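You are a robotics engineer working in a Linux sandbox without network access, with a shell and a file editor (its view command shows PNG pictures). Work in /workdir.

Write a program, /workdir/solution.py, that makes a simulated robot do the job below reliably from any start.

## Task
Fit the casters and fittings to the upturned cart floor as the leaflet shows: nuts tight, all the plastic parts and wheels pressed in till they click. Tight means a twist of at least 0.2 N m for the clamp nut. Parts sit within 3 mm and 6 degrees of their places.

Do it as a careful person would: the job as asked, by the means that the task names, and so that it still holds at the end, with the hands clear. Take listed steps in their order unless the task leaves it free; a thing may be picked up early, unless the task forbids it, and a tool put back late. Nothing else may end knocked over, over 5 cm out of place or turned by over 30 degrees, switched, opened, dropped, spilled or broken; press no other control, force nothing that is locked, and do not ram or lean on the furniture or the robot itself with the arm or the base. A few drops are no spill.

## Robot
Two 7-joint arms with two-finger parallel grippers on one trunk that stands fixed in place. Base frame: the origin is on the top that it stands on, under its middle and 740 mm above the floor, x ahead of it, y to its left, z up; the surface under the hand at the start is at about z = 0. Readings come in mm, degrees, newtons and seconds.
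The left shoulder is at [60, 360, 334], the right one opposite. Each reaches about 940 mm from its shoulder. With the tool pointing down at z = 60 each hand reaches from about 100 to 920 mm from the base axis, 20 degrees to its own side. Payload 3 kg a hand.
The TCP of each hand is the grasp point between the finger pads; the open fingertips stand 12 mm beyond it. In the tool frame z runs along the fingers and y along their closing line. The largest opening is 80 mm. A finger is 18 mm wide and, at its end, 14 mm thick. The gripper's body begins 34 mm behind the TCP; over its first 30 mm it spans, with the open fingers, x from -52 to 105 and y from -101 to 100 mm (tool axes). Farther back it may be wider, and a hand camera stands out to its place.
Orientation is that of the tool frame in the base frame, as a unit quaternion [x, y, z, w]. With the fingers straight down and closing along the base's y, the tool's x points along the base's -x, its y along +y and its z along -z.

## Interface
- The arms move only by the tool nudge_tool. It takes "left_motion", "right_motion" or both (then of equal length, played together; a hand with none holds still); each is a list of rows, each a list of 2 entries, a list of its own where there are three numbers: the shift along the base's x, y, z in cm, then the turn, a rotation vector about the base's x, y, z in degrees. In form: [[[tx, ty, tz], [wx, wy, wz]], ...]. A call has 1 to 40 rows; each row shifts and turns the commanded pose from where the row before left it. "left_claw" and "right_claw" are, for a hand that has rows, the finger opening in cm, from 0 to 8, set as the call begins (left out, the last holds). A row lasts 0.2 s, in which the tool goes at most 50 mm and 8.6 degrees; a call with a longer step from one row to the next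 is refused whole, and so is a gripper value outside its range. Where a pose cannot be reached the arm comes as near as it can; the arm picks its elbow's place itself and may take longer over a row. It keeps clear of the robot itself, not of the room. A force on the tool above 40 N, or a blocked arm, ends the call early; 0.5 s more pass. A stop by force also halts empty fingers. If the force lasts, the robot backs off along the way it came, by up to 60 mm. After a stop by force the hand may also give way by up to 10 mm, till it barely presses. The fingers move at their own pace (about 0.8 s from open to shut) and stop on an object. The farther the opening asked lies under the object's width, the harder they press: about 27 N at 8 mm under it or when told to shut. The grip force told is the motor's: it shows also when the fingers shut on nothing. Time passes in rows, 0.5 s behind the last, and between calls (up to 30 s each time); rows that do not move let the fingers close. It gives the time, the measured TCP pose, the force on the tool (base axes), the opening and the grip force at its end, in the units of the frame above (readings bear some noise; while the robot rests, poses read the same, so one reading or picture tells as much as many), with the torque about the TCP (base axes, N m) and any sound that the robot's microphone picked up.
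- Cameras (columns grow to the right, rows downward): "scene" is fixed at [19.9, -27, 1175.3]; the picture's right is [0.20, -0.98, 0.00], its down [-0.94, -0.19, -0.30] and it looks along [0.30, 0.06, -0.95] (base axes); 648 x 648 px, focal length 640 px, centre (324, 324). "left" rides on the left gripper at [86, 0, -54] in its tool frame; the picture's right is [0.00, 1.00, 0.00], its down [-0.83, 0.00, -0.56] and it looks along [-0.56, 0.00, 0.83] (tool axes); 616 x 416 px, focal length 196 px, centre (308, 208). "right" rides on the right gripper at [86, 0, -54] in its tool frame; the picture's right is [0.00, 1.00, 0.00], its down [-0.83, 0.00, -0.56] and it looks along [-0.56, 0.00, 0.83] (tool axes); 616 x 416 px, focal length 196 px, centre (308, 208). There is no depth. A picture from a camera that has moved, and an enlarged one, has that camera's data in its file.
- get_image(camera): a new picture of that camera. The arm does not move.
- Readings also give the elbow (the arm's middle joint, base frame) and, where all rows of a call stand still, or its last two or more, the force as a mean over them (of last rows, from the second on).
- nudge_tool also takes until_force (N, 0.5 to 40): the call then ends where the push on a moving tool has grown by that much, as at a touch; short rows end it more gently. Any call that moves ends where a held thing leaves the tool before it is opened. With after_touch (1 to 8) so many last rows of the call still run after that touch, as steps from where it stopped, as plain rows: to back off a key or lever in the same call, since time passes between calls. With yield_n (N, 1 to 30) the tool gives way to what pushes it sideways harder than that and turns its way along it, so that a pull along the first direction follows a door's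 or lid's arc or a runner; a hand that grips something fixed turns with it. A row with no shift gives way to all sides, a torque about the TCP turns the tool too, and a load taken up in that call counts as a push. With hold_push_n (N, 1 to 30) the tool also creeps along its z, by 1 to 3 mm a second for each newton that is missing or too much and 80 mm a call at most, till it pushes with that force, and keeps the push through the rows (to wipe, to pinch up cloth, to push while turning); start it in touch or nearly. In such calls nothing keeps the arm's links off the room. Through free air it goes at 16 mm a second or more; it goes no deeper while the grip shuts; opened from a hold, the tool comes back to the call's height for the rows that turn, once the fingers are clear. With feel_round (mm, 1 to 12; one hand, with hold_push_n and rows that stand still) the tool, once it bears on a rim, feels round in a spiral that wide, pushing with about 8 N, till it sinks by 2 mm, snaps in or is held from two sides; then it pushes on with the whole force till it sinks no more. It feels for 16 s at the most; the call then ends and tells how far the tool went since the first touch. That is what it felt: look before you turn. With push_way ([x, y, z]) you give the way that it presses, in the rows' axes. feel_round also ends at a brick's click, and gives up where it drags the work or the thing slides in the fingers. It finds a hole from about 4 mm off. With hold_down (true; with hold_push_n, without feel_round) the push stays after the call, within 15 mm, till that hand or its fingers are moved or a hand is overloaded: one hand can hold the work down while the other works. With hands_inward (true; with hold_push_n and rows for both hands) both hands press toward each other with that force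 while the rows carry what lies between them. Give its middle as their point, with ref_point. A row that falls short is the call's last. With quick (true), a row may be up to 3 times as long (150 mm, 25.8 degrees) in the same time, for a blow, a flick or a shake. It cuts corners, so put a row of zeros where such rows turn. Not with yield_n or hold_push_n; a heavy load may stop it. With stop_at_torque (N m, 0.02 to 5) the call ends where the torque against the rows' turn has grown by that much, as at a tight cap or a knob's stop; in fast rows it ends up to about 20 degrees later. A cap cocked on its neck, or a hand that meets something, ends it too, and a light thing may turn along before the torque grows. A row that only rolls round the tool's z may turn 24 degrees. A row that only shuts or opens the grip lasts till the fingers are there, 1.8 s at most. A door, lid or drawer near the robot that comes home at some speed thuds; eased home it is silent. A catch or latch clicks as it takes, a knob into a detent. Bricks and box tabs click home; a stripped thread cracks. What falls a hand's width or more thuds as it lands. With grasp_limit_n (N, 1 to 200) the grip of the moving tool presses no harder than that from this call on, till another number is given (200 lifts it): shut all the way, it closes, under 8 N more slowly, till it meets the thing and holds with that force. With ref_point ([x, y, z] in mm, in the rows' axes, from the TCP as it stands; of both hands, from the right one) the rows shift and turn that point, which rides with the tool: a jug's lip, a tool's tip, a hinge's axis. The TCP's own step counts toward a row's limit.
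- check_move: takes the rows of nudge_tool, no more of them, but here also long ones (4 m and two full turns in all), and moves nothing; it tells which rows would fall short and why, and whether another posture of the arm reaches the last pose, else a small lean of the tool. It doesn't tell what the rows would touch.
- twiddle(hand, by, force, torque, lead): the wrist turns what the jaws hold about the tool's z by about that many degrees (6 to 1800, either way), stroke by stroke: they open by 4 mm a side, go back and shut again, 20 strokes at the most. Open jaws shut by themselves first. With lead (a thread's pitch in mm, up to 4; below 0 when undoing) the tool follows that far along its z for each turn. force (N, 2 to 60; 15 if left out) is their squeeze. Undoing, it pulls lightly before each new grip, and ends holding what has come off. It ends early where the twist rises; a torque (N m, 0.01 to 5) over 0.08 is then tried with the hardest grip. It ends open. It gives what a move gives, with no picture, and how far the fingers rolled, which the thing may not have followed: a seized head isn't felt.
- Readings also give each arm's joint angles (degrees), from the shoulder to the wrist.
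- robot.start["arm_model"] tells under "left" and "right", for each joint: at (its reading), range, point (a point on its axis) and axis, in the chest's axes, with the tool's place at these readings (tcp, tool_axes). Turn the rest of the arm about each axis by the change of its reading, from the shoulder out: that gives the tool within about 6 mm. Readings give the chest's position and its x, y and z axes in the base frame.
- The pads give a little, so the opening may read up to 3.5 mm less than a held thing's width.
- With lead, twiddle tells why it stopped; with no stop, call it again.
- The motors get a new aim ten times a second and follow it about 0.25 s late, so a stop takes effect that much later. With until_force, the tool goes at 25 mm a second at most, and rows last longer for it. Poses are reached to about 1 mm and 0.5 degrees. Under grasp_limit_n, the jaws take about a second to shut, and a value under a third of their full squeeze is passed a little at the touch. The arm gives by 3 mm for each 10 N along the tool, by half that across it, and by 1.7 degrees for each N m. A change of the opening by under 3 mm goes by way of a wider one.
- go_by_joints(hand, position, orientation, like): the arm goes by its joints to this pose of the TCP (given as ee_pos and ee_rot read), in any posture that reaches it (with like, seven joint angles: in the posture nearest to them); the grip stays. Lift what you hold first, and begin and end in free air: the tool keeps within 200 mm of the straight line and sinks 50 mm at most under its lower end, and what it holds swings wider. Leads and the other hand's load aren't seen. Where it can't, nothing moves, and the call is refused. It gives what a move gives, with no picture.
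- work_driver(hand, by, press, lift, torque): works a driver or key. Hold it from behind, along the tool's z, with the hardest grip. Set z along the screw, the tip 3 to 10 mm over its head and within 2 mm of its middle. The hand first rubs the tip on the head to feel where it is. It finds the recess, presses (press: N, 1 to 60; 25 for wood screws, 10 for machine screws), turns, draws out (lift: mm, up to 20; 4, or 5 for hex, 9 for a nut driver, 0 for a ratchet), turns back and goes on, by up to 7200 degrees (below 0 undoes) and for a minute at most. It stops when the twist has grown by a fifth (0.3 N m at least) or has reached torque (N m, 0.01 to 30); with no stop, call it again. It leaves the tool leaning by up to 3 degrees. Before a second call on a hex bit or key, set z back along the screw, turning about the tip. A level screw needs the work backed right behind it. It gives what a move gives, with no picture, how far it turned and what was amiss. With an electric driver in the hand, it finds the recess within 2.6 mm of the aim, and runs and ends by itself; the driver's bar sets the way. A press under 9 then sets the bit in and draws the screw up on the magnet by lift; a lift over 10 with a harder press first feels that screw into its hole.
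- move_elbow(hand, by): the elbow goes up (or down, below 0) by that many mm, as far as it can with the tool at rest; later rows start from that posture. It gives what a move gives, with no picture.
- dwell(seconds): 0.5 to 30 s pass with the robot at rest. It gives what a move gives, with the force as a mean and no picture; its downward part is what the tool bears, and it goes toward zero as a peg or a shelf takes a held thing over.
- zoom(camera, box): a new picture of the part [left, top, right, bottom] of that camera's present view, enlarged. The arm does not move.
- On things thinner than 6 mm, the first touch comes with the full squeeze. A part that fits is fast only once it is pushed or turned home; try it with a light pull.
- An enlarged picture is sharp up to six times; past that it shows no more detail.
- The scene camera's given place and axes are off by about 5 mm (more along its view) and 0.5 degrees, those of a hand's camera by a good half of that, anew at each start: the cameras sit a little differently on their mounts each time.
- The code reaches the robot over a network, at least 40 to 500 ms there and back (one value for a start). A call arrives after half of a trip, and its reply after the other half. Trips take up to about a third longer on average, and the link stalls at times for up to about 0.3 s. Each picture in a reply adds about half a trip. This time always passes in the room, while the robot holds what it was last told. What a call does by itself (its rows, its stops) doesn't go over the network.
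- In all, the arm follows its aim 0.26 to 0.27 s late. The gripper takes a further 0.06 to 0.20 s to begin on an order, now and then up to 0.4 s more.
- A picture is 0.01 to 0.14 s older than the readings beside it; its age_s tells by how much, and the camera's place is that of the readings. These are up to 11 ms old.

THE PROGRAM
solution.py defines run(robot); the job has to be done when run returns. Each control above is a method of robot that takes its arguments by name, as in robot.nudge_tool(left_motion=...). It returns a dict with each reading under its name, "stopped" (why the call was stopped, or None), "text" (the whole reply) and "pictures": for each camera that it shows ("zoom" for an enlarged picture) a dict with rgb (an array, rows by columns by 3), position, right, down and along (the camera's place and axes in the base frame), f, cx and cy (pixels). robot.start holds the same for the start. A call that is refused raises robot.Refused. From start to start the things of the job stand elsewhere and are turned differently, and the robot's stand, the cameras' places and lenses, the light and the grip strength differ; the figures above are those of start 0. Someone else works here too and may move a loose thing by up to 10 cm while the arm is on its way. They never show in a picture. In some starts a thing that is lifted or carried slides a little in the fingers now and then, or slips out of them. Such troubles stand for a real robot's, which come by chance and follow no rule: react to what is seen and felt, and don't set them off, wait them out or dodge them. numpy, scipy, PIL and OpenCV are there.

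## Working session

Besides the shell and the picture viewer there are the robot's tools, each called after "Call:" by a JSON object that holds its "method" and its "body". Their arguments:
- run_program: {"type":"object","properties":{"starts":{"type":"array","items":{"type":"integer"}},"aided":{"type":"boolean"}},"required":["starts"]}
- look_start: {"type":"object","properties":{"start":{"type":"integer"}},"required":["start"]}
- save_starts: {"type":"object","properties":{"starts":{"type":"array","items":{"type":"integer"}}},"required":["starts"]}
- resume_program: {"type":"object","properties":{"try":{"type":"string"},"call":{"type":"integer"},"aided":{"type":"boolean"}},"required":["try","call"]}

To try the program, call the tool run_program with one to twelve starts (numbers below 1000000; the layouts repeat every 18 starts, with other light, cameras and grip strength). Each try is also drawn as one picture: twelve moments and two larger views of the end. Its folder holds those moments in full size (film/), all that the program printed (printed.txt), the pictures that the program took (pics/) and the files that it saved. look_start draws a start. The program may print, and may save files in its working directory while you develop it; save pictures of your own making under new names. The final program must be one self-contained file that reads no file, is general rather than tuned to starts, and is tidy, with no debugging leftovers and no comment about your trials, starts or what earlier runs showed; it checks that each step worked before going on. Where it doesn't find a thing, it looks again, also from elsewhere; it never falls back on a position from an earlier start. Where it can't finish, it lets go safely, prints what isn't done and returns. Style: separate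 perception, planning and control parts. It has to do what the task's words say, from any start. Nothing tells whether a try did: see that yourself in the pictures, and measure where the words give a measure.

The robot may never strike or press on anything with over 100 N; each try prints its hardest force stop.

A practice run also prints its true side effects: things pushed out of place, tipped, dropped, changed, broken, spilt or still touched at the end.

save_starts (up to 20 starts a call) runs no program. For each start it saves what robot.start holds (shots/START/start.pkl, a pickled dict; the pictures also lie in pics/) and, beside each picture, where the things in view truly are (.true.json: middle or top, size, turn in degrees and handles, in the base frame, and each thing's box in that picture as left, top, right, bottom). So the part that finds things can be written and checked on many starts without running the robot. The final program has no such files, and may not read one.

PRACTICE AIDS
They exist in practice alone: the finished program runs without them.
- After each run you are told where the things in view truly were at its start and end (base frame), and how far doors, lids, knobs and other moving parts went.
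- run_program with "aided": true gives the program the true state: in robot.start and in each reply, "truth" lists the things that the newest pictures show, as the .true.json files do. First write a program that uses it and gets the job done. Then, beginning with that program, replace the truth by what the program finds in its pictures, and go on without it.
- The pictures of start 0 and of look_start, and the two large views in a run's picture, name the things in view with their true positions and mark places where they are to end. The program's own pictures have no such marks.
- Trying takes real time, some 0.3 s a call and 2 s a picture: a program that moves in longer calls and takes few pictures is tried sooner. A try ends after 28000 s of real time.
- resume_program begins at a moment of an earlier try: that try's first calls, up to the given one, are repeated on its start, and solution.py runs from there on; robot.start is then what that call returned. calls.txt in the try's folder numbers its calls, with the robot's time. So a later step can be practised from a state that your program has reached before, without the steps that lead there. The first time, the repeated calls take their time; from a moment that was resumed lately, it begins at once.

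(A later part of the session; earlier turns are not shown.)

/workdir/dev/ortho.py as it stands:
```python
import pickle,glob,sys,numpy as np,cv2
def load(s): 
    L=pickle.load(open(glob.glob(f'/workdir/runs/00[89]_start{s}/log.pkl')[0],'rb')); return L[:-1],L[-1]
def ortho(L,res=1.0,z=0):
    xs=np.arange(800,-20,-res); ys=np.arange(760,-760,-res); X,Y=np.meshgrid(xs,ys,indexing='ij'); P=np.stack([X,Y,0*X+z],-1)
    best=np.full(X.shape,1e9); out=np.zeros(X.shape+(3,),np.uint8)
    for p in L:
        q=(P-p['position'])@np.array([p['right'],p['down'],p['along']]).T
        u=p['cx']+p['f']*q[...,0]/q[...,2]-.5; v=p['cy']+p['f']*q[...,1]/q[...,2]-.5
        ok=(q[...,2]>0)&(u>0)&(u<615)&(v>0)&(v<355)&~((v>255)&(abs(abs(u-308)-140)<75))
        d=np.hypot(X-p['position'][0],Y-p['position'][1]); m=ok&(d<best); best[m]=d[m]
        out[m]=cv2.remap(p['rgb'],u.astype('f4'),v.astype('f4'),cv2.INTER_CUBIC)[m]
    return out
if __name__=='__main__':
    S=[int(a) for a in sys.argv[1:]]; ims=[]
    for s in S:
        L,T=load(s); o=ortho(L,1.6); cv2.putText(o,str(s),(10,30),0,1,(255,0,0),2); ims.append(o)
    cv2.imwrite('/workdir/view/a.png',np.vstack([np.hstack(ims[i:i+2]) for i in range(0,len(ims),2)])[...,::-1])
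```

View /workdir/view/a.png

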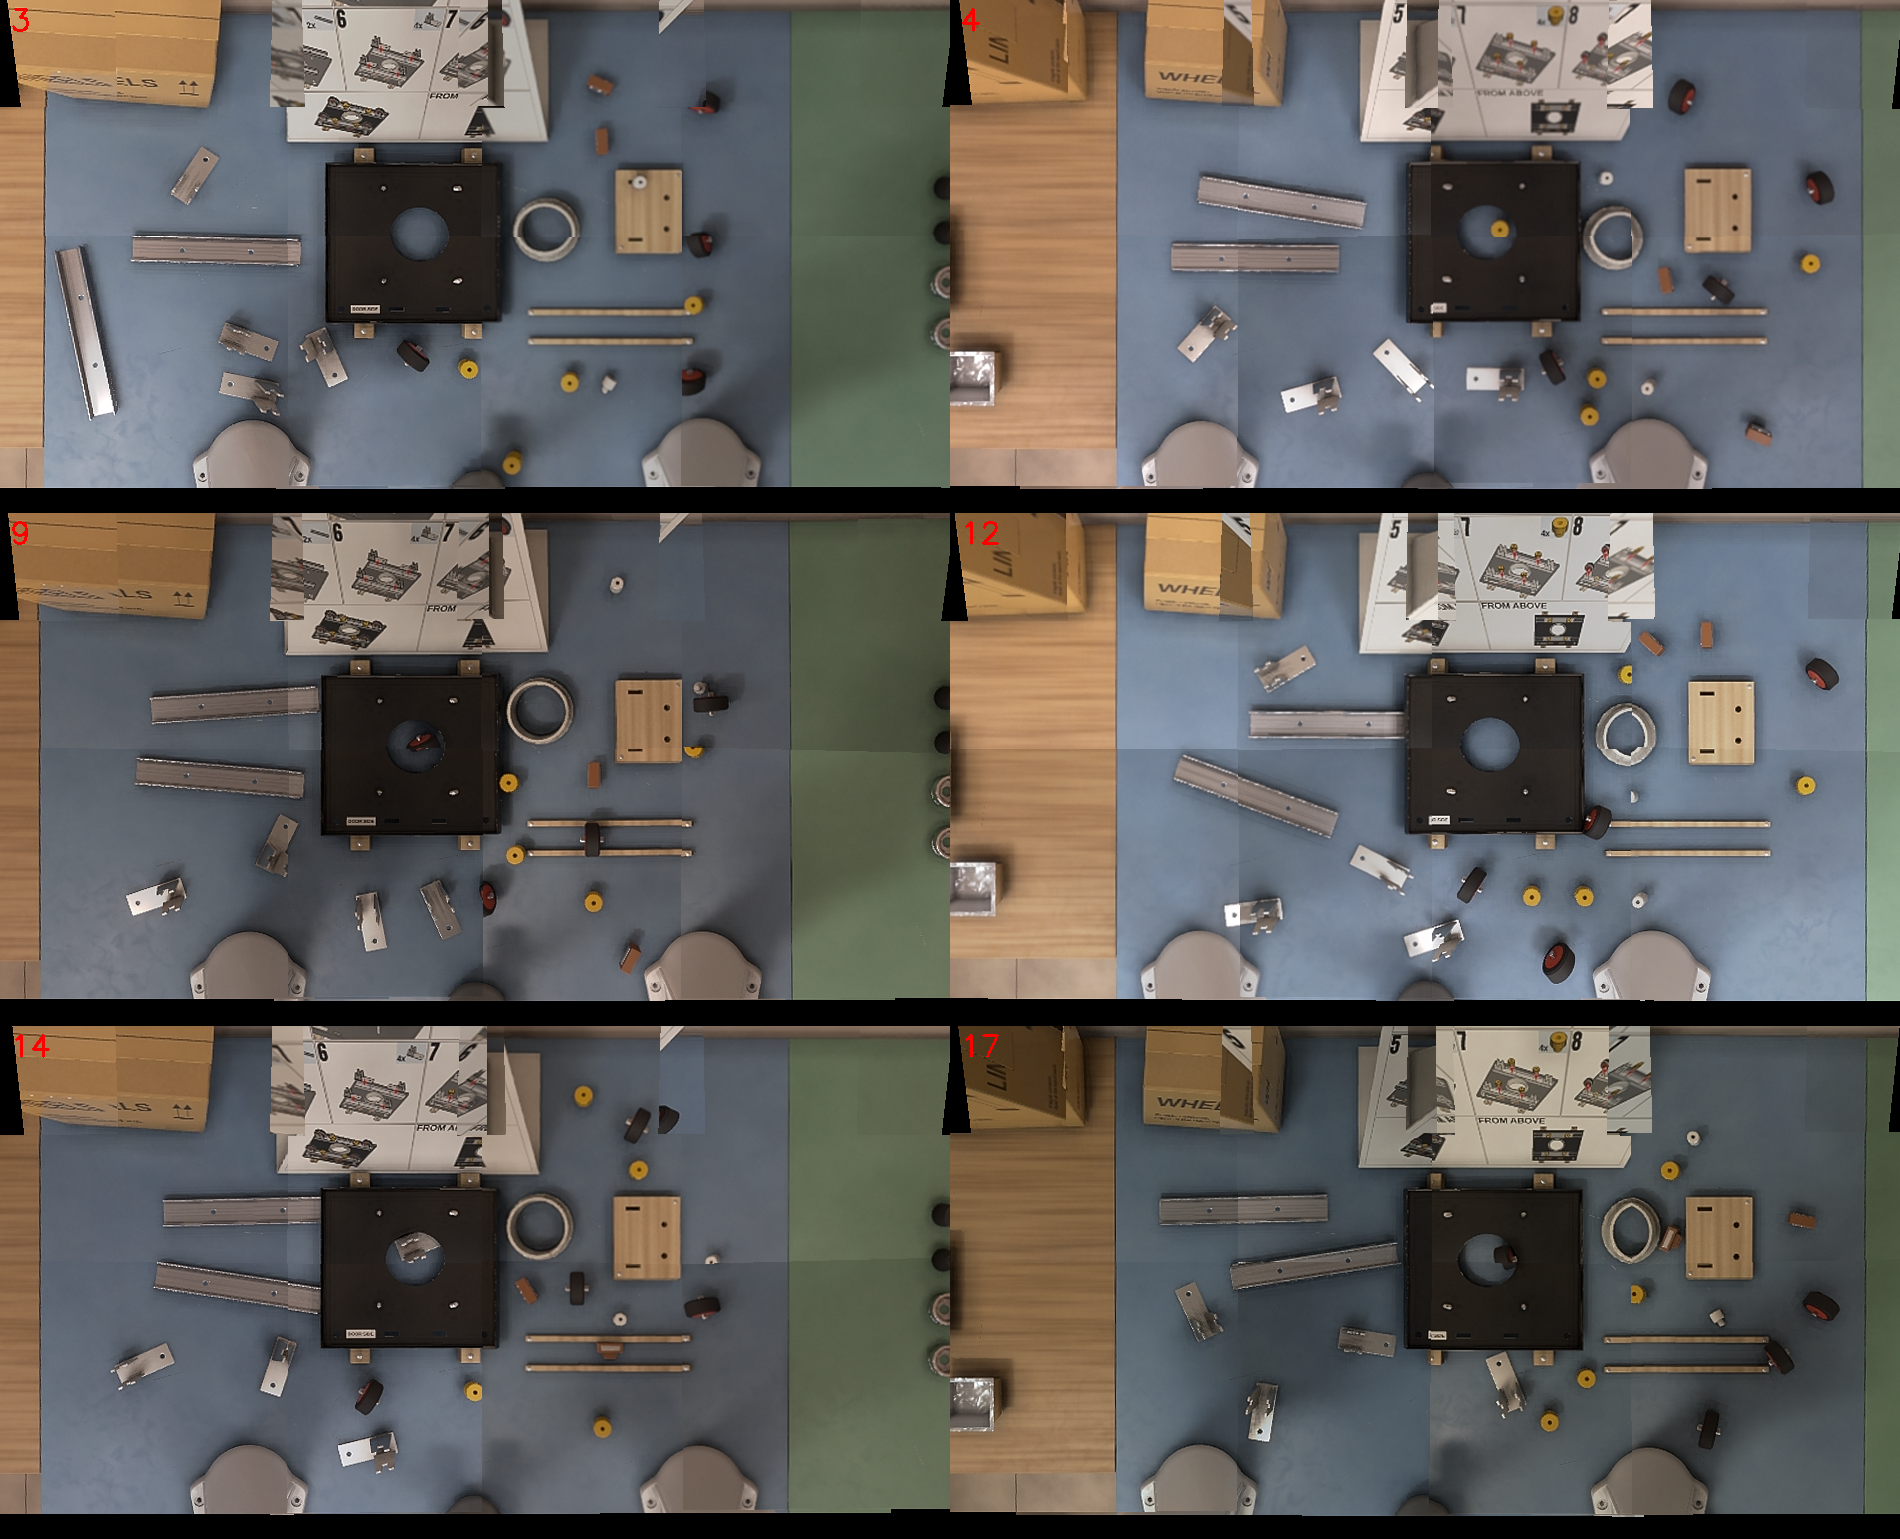

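```bash
cd /workdir
cat > dev/ba.py <<'E'
import pickle,numpy as np,cv2,itertools
from scipy.optimize import least_squares
from scipy.spatial.transform import Rotation as Rot
L=[p for p in pickle.load(open('runs/007_start2/log.pkl','rb')) if p['tag'].startswith('floor')]+pickle.load(open('runs/008_start2/log.pkl','rb'))[:-1]
for p in L[:3]+L[6:8]:
    t,R=p['pose'][p['cam']]; print(p['cam'],R.T@(p['position']-t),R.T@p['along'],R.T@p['right'],p['f'],p['cx'],p['cy'])
sift=cv2.SIFT_create(contrastThreshold=0.02,enable_precise_upscale=True)
F=[]
for p in L:
    g=cv2.resize(cv2.cvtColor(p['rgb'],cv2.COLOR_RGB2GRAY),None,fx=2,fy=2,interpolation=cv2.INTER_CUBIC)
    k,d=sift.detectAndCompute(g,None); uv=(np.array([a.pt for a in k])+.5)/2
    n=(uv-[p['cx'],p['cy']])/p['f']; ok=n[:,1]<.24
    F.append((n[ok],d[ok]))
    p['A']=np.array([p['right'],p['down'],p['along']]).T
M=[]
for i,j in itertools.combinations(range(len(L)),2):
    m=cv2.BFMatcher().knnMatch(F[i][1],F[j][1],k=2)
    for a,b in m:
        if a.distance<.7*b.distance: M.append((i,j,*F[i][0][a.queryIdx],*F[j][0][a.trainIdx]))
M=np.array(M); I,J=M[:,0].astype(int),M[:,1].astype(int)
H=np.array([p['cam']=='right' for p in L]).astype(int); A=np.array([p['A'] for p in L]); C=np.array([p['position'] for p in L]); f=np.array([p['f'] for p in L])
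def res(x,extra):
    x=x.reshape(2,-1)
    def ray(K,n):
        y=x[H[K]]; r2=(n**2).sum(1,keepdims=True)
        if extra: n=n*(1+y[:,6:7]+y[:,7:8]*r2)
        d=Rot.from_rotvec(y[:,3:6]).apply(np.c_[n,np.ones(len(n))]); d=np.einsum('nij,nj->ni',A[K],d)
        return C[K]+np.einsum('nij,nj->ni',A[K],y[:,:3]),d/np.linalg.norm(d,axis=1,keepdims=True)
    a,d=ray(I,M[:,2:4]); b,e=ray(J,M[:,4:6]); n=np.cross(d,e); s=np.linalg.norm(n,axis=1)
    t=np.einsum('ni,ni->n',np.cross(b-a,e),n)/s**2; u=np.einsum('ni,ni->n',np.cross(b-a,d),n)/s**2
    return np.einsum('ni,ni->n',b-a,n)/s/np.hypot(t/f[I],u/f[J]),a+d*t[:,None],s,t
r,P,s,t=res(np.zeros(12),0); k=(abs(r)<6)&(s>.1)&(t>80)&(t<600); M,I,J=M[k],I[k],J[k]; print(len(M),np.median(abs(r[k])))
np.set_printoptions(precision=4,suppress=True)
for extra in (0,1):
    o=least_squares(lambda x:res(x,extra)[0],np.zeros(16 if extra else 12),loss='cauchy',f_scale=.2,x_scale='jac'); print(np.median(abs(o.fun))); x=o.x.reshape(2,-1); print(x)
    if not extra: pickle.dump(x,open('dev/mount2.pkl','wb'))
E
python3 dev/ba.py
```

```text
right [ 85.72515135   0.17599611 -53.22468837] [-5.63155482e-01 -1.18709617e-04  8.26254912e-01] [1.00545805e-03 9.99973930e-01 7.85999245e-04] 313.4 312.0 267.2
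right [ 85.70207469   0.1021135  -53.63929499] [-5.60771519e-01  6.24712729e-04  8.27991143e-01] [-0.0014528   0.99999802 -0.00158325] 314.6 307.2 263.4
right [ 85.76917506  -0.59068416 -53.66683987] [-5.63099905e-01  5.69369952e-04  8.26415333e-01] [-3.95613497e-04  1.00007777e+00 -1.06716819e-03] 313.4 309.6 265.6
left [ 85.72561693   0.21901852 -53.32232772] [-5.62655905e-01  1.83884334e-04  8.26724518e-01] [-8.41195057e-04  9.99986122e-01 -8.29980402e-04] 312.2 313.6 266.2
left [ 85.93155341   0.22784239 -53.42130863] [-5.60914927e-01 -5.55797613e-04  8.27821772e-01] [-7.15529125e-04  1.00000746e+00  1.50456050e-04] 314.6 306.4 265.0
801 0.641737725419146
0.24878151628642434
[[ 1.4991 -1.0177  1.9809  0.0015 -0.0021  0.0023]
 [ 1.783   0.2845 -3.9627  0.0008 -0.003   0.0045]]
0.23918640945691072
[[ 0.8306 -0.9704  1.7555  0.0021 -0.0007  0.0026 -0.006  -0.0006]
 [ 1.7709 -0.5296 -3.4974 -0.001  -0.0024  0.0049 -0.0069  0.0026]]/workdir/dev/ba.py:31: RuntimeWarning: invalid value encountered in divide
  return np.einsum('ni,ni->n',b-a,n)/s/np.hypot(t/f[I],u/f[J]),a+d*t[:,None],s,t
```

```bash
cd /workdir; cat > dev/meas.py <<'E'
import pickle,numpy as np,cv2
from scipy.spatial.transform import Rotation as Rot
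X2=pickle.load(open('/workdir/dev/mount2.pkl','rb'))
def cam(p):
    x=X2[int(p['cam']=='right')]; A=np.array([p['right'],p['down'],p['along']]).T
    return p['position']+A@x[:3],A@Rot.from_rotvec(x[3:6]).as_matrix()
def rect(p,o,eu,ev,ur,vr,res,step=10):
    c,A=cam(p); us=np.arange(ur[0],ur[1],res); vs=np.arange(vr[1],vr[0],-res); U,V=np.meshgrid(us,vs)
    P=np.array(o)+U[...,None]*np.array(eu)+V[...,None]*np.array(ev); q=(P-c)@A
    u=p['cx']+p['f']*q[...,0]/q[...,2]-.5; v=p['cy']+p['f']*q[...,1]/q[...,2]-.5
    im=cv2.remap(p['rgb'],u.astype('f4'),v.astype('f4'),cv2.INTER_CUBIC)
    g=im.copy()
    for a in range(int(np.ceil(ur[0]/step))*step,ur[1],step):
        x=int(round((a-ur[0])/res)); cv2.line(g,(x,0),(x,g.shape[0]),(0,255,0),1); cv2.putText(im,str(a),(x+1,10),0,.33,(255,0,0)); cv2.putText(g,str(a),(x+1,10),0,.33,(255,0,0))
    for a in range(int(np.ceil(vr[0]/step))*step,vr[1],step):
        y=int(round((vr[1]-a)/res)); cv2.line(g,(0,y),(g.shape[1],y),(0,255,0),1); cv2.putText(im,str(a),(0,y-1),0,.33,(255,0,0)); cv2.putText(g,str(a),(0,y-1),0,.33,(255,0,0))
    return cv2.addWeighted(im,.75,g,.25,0)
def save(ims,cols,name='a'):
    h=max(i.shape[0] for i in ims); w=max(i.shape[1] for i in ims); rows=-(-len(ims)//cols)
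    M=np.zeros((h*rows,w*cols,3),np.uint8)
    for k,i in enumerate(ims): M[h*(k//cols):h*(k//cols)+i.shape[0],w*(k%cols):w*(k%cols)+i.shape[1]]=i
    cv2.imwrite(f'/workdir/view/{name}.png',M[...,::-1])
if __name__=='__main__':
    L=pickle.load(open('runs/007_start2/log.pkl','rb'))
    fl=[p for p in L if p['tag']=='floor']
    # floor height by photo-consistency of the label
    for z in range(16,34,2):
        ims=[rect(fl[i],[0,0,z],[0,-1,0],[1,0,0],(-200,-130),(310,350),.3,1000)[20:,30:].astype(float).mean(2) for i in (1,2,3,6)]
        print(z,np.corrcoef([i.ravel() for i in ims]).mean())
    ims=[]
    for tag,rad in (('catch',30),('bush',30),('nut',30),('wheel',30),('ring',30)):
        for p in L:
            if p['tag']==tag:
                t,R=p['pose']['right']
                ims.append(rect(p,t+([-43.5,0,0] if tag=='ring' else [0,0,0]),[1,0,0],[0,0,1],(-26,26) if tag!='ring' else (10,62),(-50,5),.11,5))
    save(ims,4)
E
python3 dev/meas.py
```

```text
16 0.9678274413444815
18 0.9701784810389041
20 0.9690748377939328
22 0.9662126646789299
24 0.9600591832746227
26 0.9507801223992225
28 0.9406888798024753
30 0.9321973864303297
32 0.9156739640017844
```

View /workdir/view/a.png

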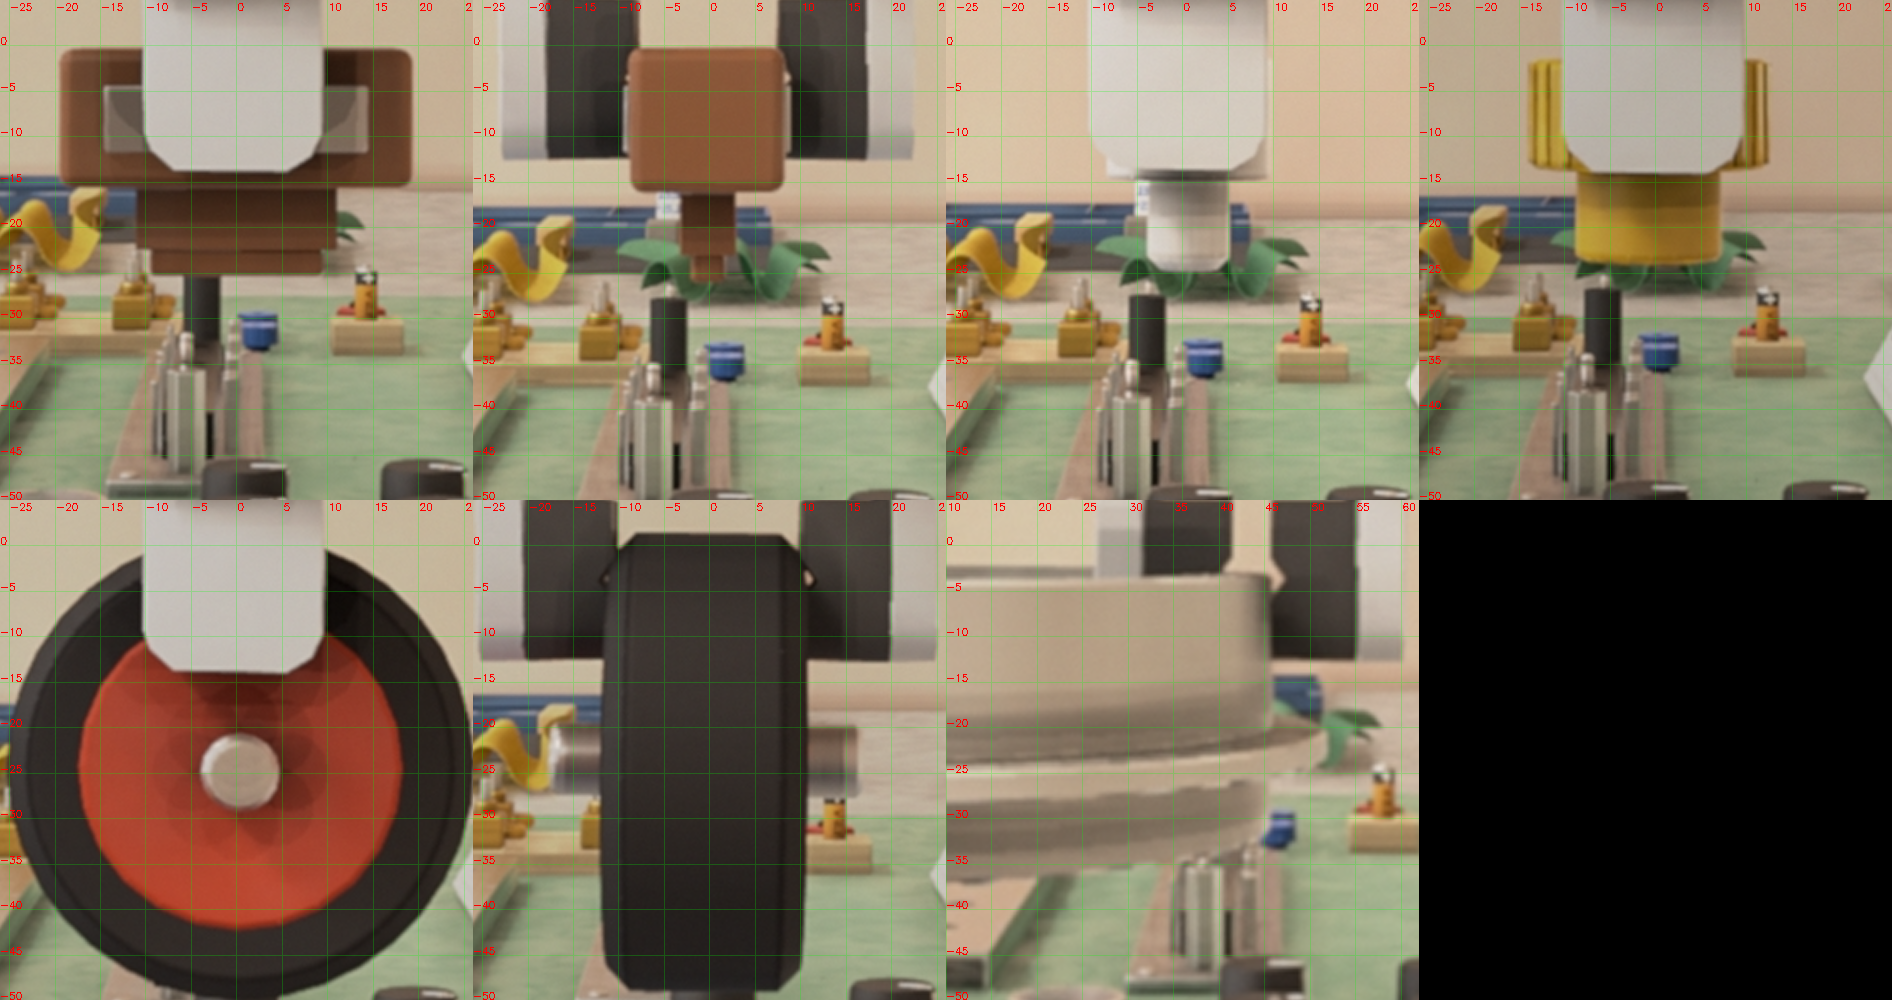

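```bash
cd /workdir; cat > dev/m2.py <<'E'
from meas import *
L=pickle.load(open('runs/007_start2/log.pkl','rb'))
fl=[p for p in L if p['tag']=='floor']; fk=[p for p in L if p['tag']=='fork']
a=np.radians(-44); ex=np.array([np.cos(a),np.sin(a),0]); ey=np.array([-np.sin(a),np.cos(a),0]); o=np.array([435,293,0.])
ims=[rect(fl[1],[0,0,19],[0,-1,0],[1,0,0],(-240,80),(290,600),.5,20),
 rect(fk[2],o+[0,0,2.5],ey,-ex,(-55,55),(-30,30),.17,5),
 rect(fk[1],o-14.5*ex,ey,[0,0,1],(-55,55),(-5,50),.17,5),
 rect(fk[1],o+12*ex,ey,[0,0,1],(-55,55),(-5,50),.17,5),
 rect(fk[0],o+[0,0,40],ey,-ex,(-55,55),(-30,30),.17,5)]
save([ims[0],np.vstack([ims[1],ims[4]])[:700],np.vstack(ims[2:4])],3)
E
PYTHONPATH=dev python3 dev/m2.py
```

```text
Traceback (most recent call last):
  File "/workdir/dev/m2.py", line 1, in <module>
    from meas import *
  File "/workdir/dev/meas.py", line 1, in <module>
    import pickle,numpy as np,cv2
ModuleNotFoundError: No module named 'cv2'
```

View /workdir/view/a.png

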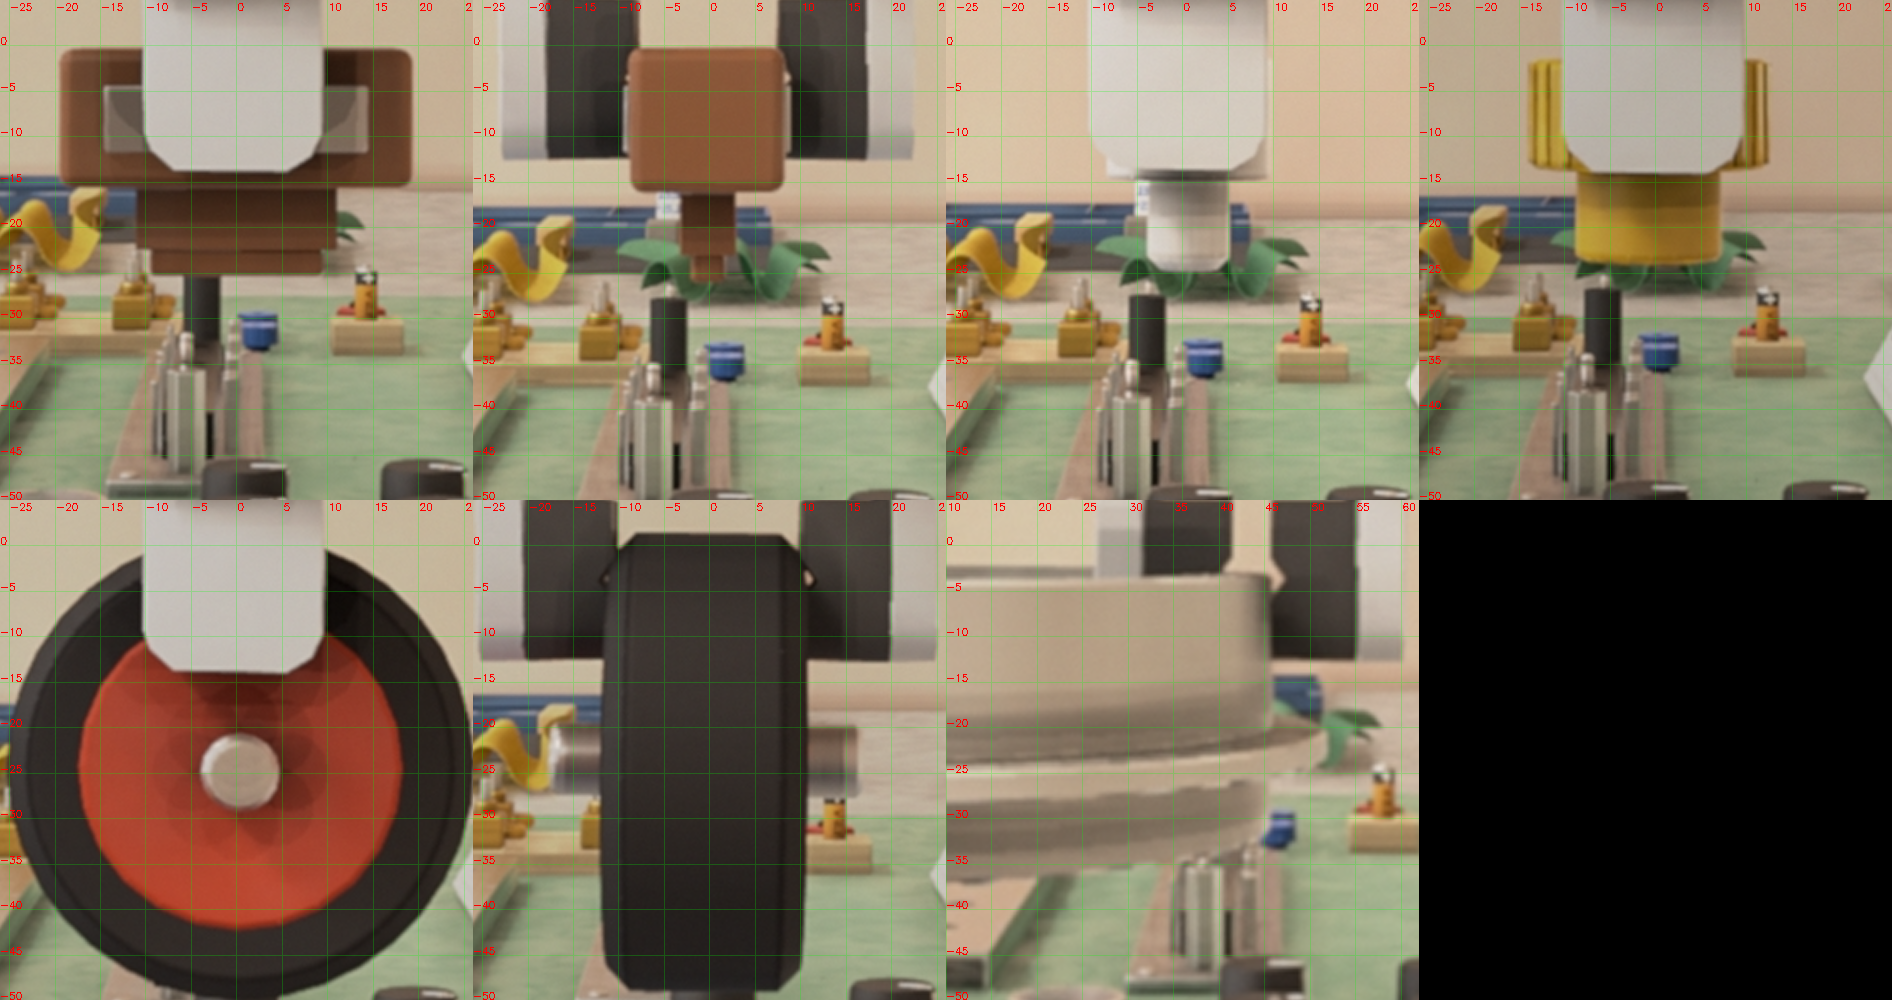

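```bash
cd /workdir; echo $PYTHONPATH; python3 dev/m2.py && python3 -c "import cv2,scipy,numpy;print(cv2.__version__,scipy.__version__,numpy.__version__)"
```

```text
4.12.0 1.16.1 2.3.5
```

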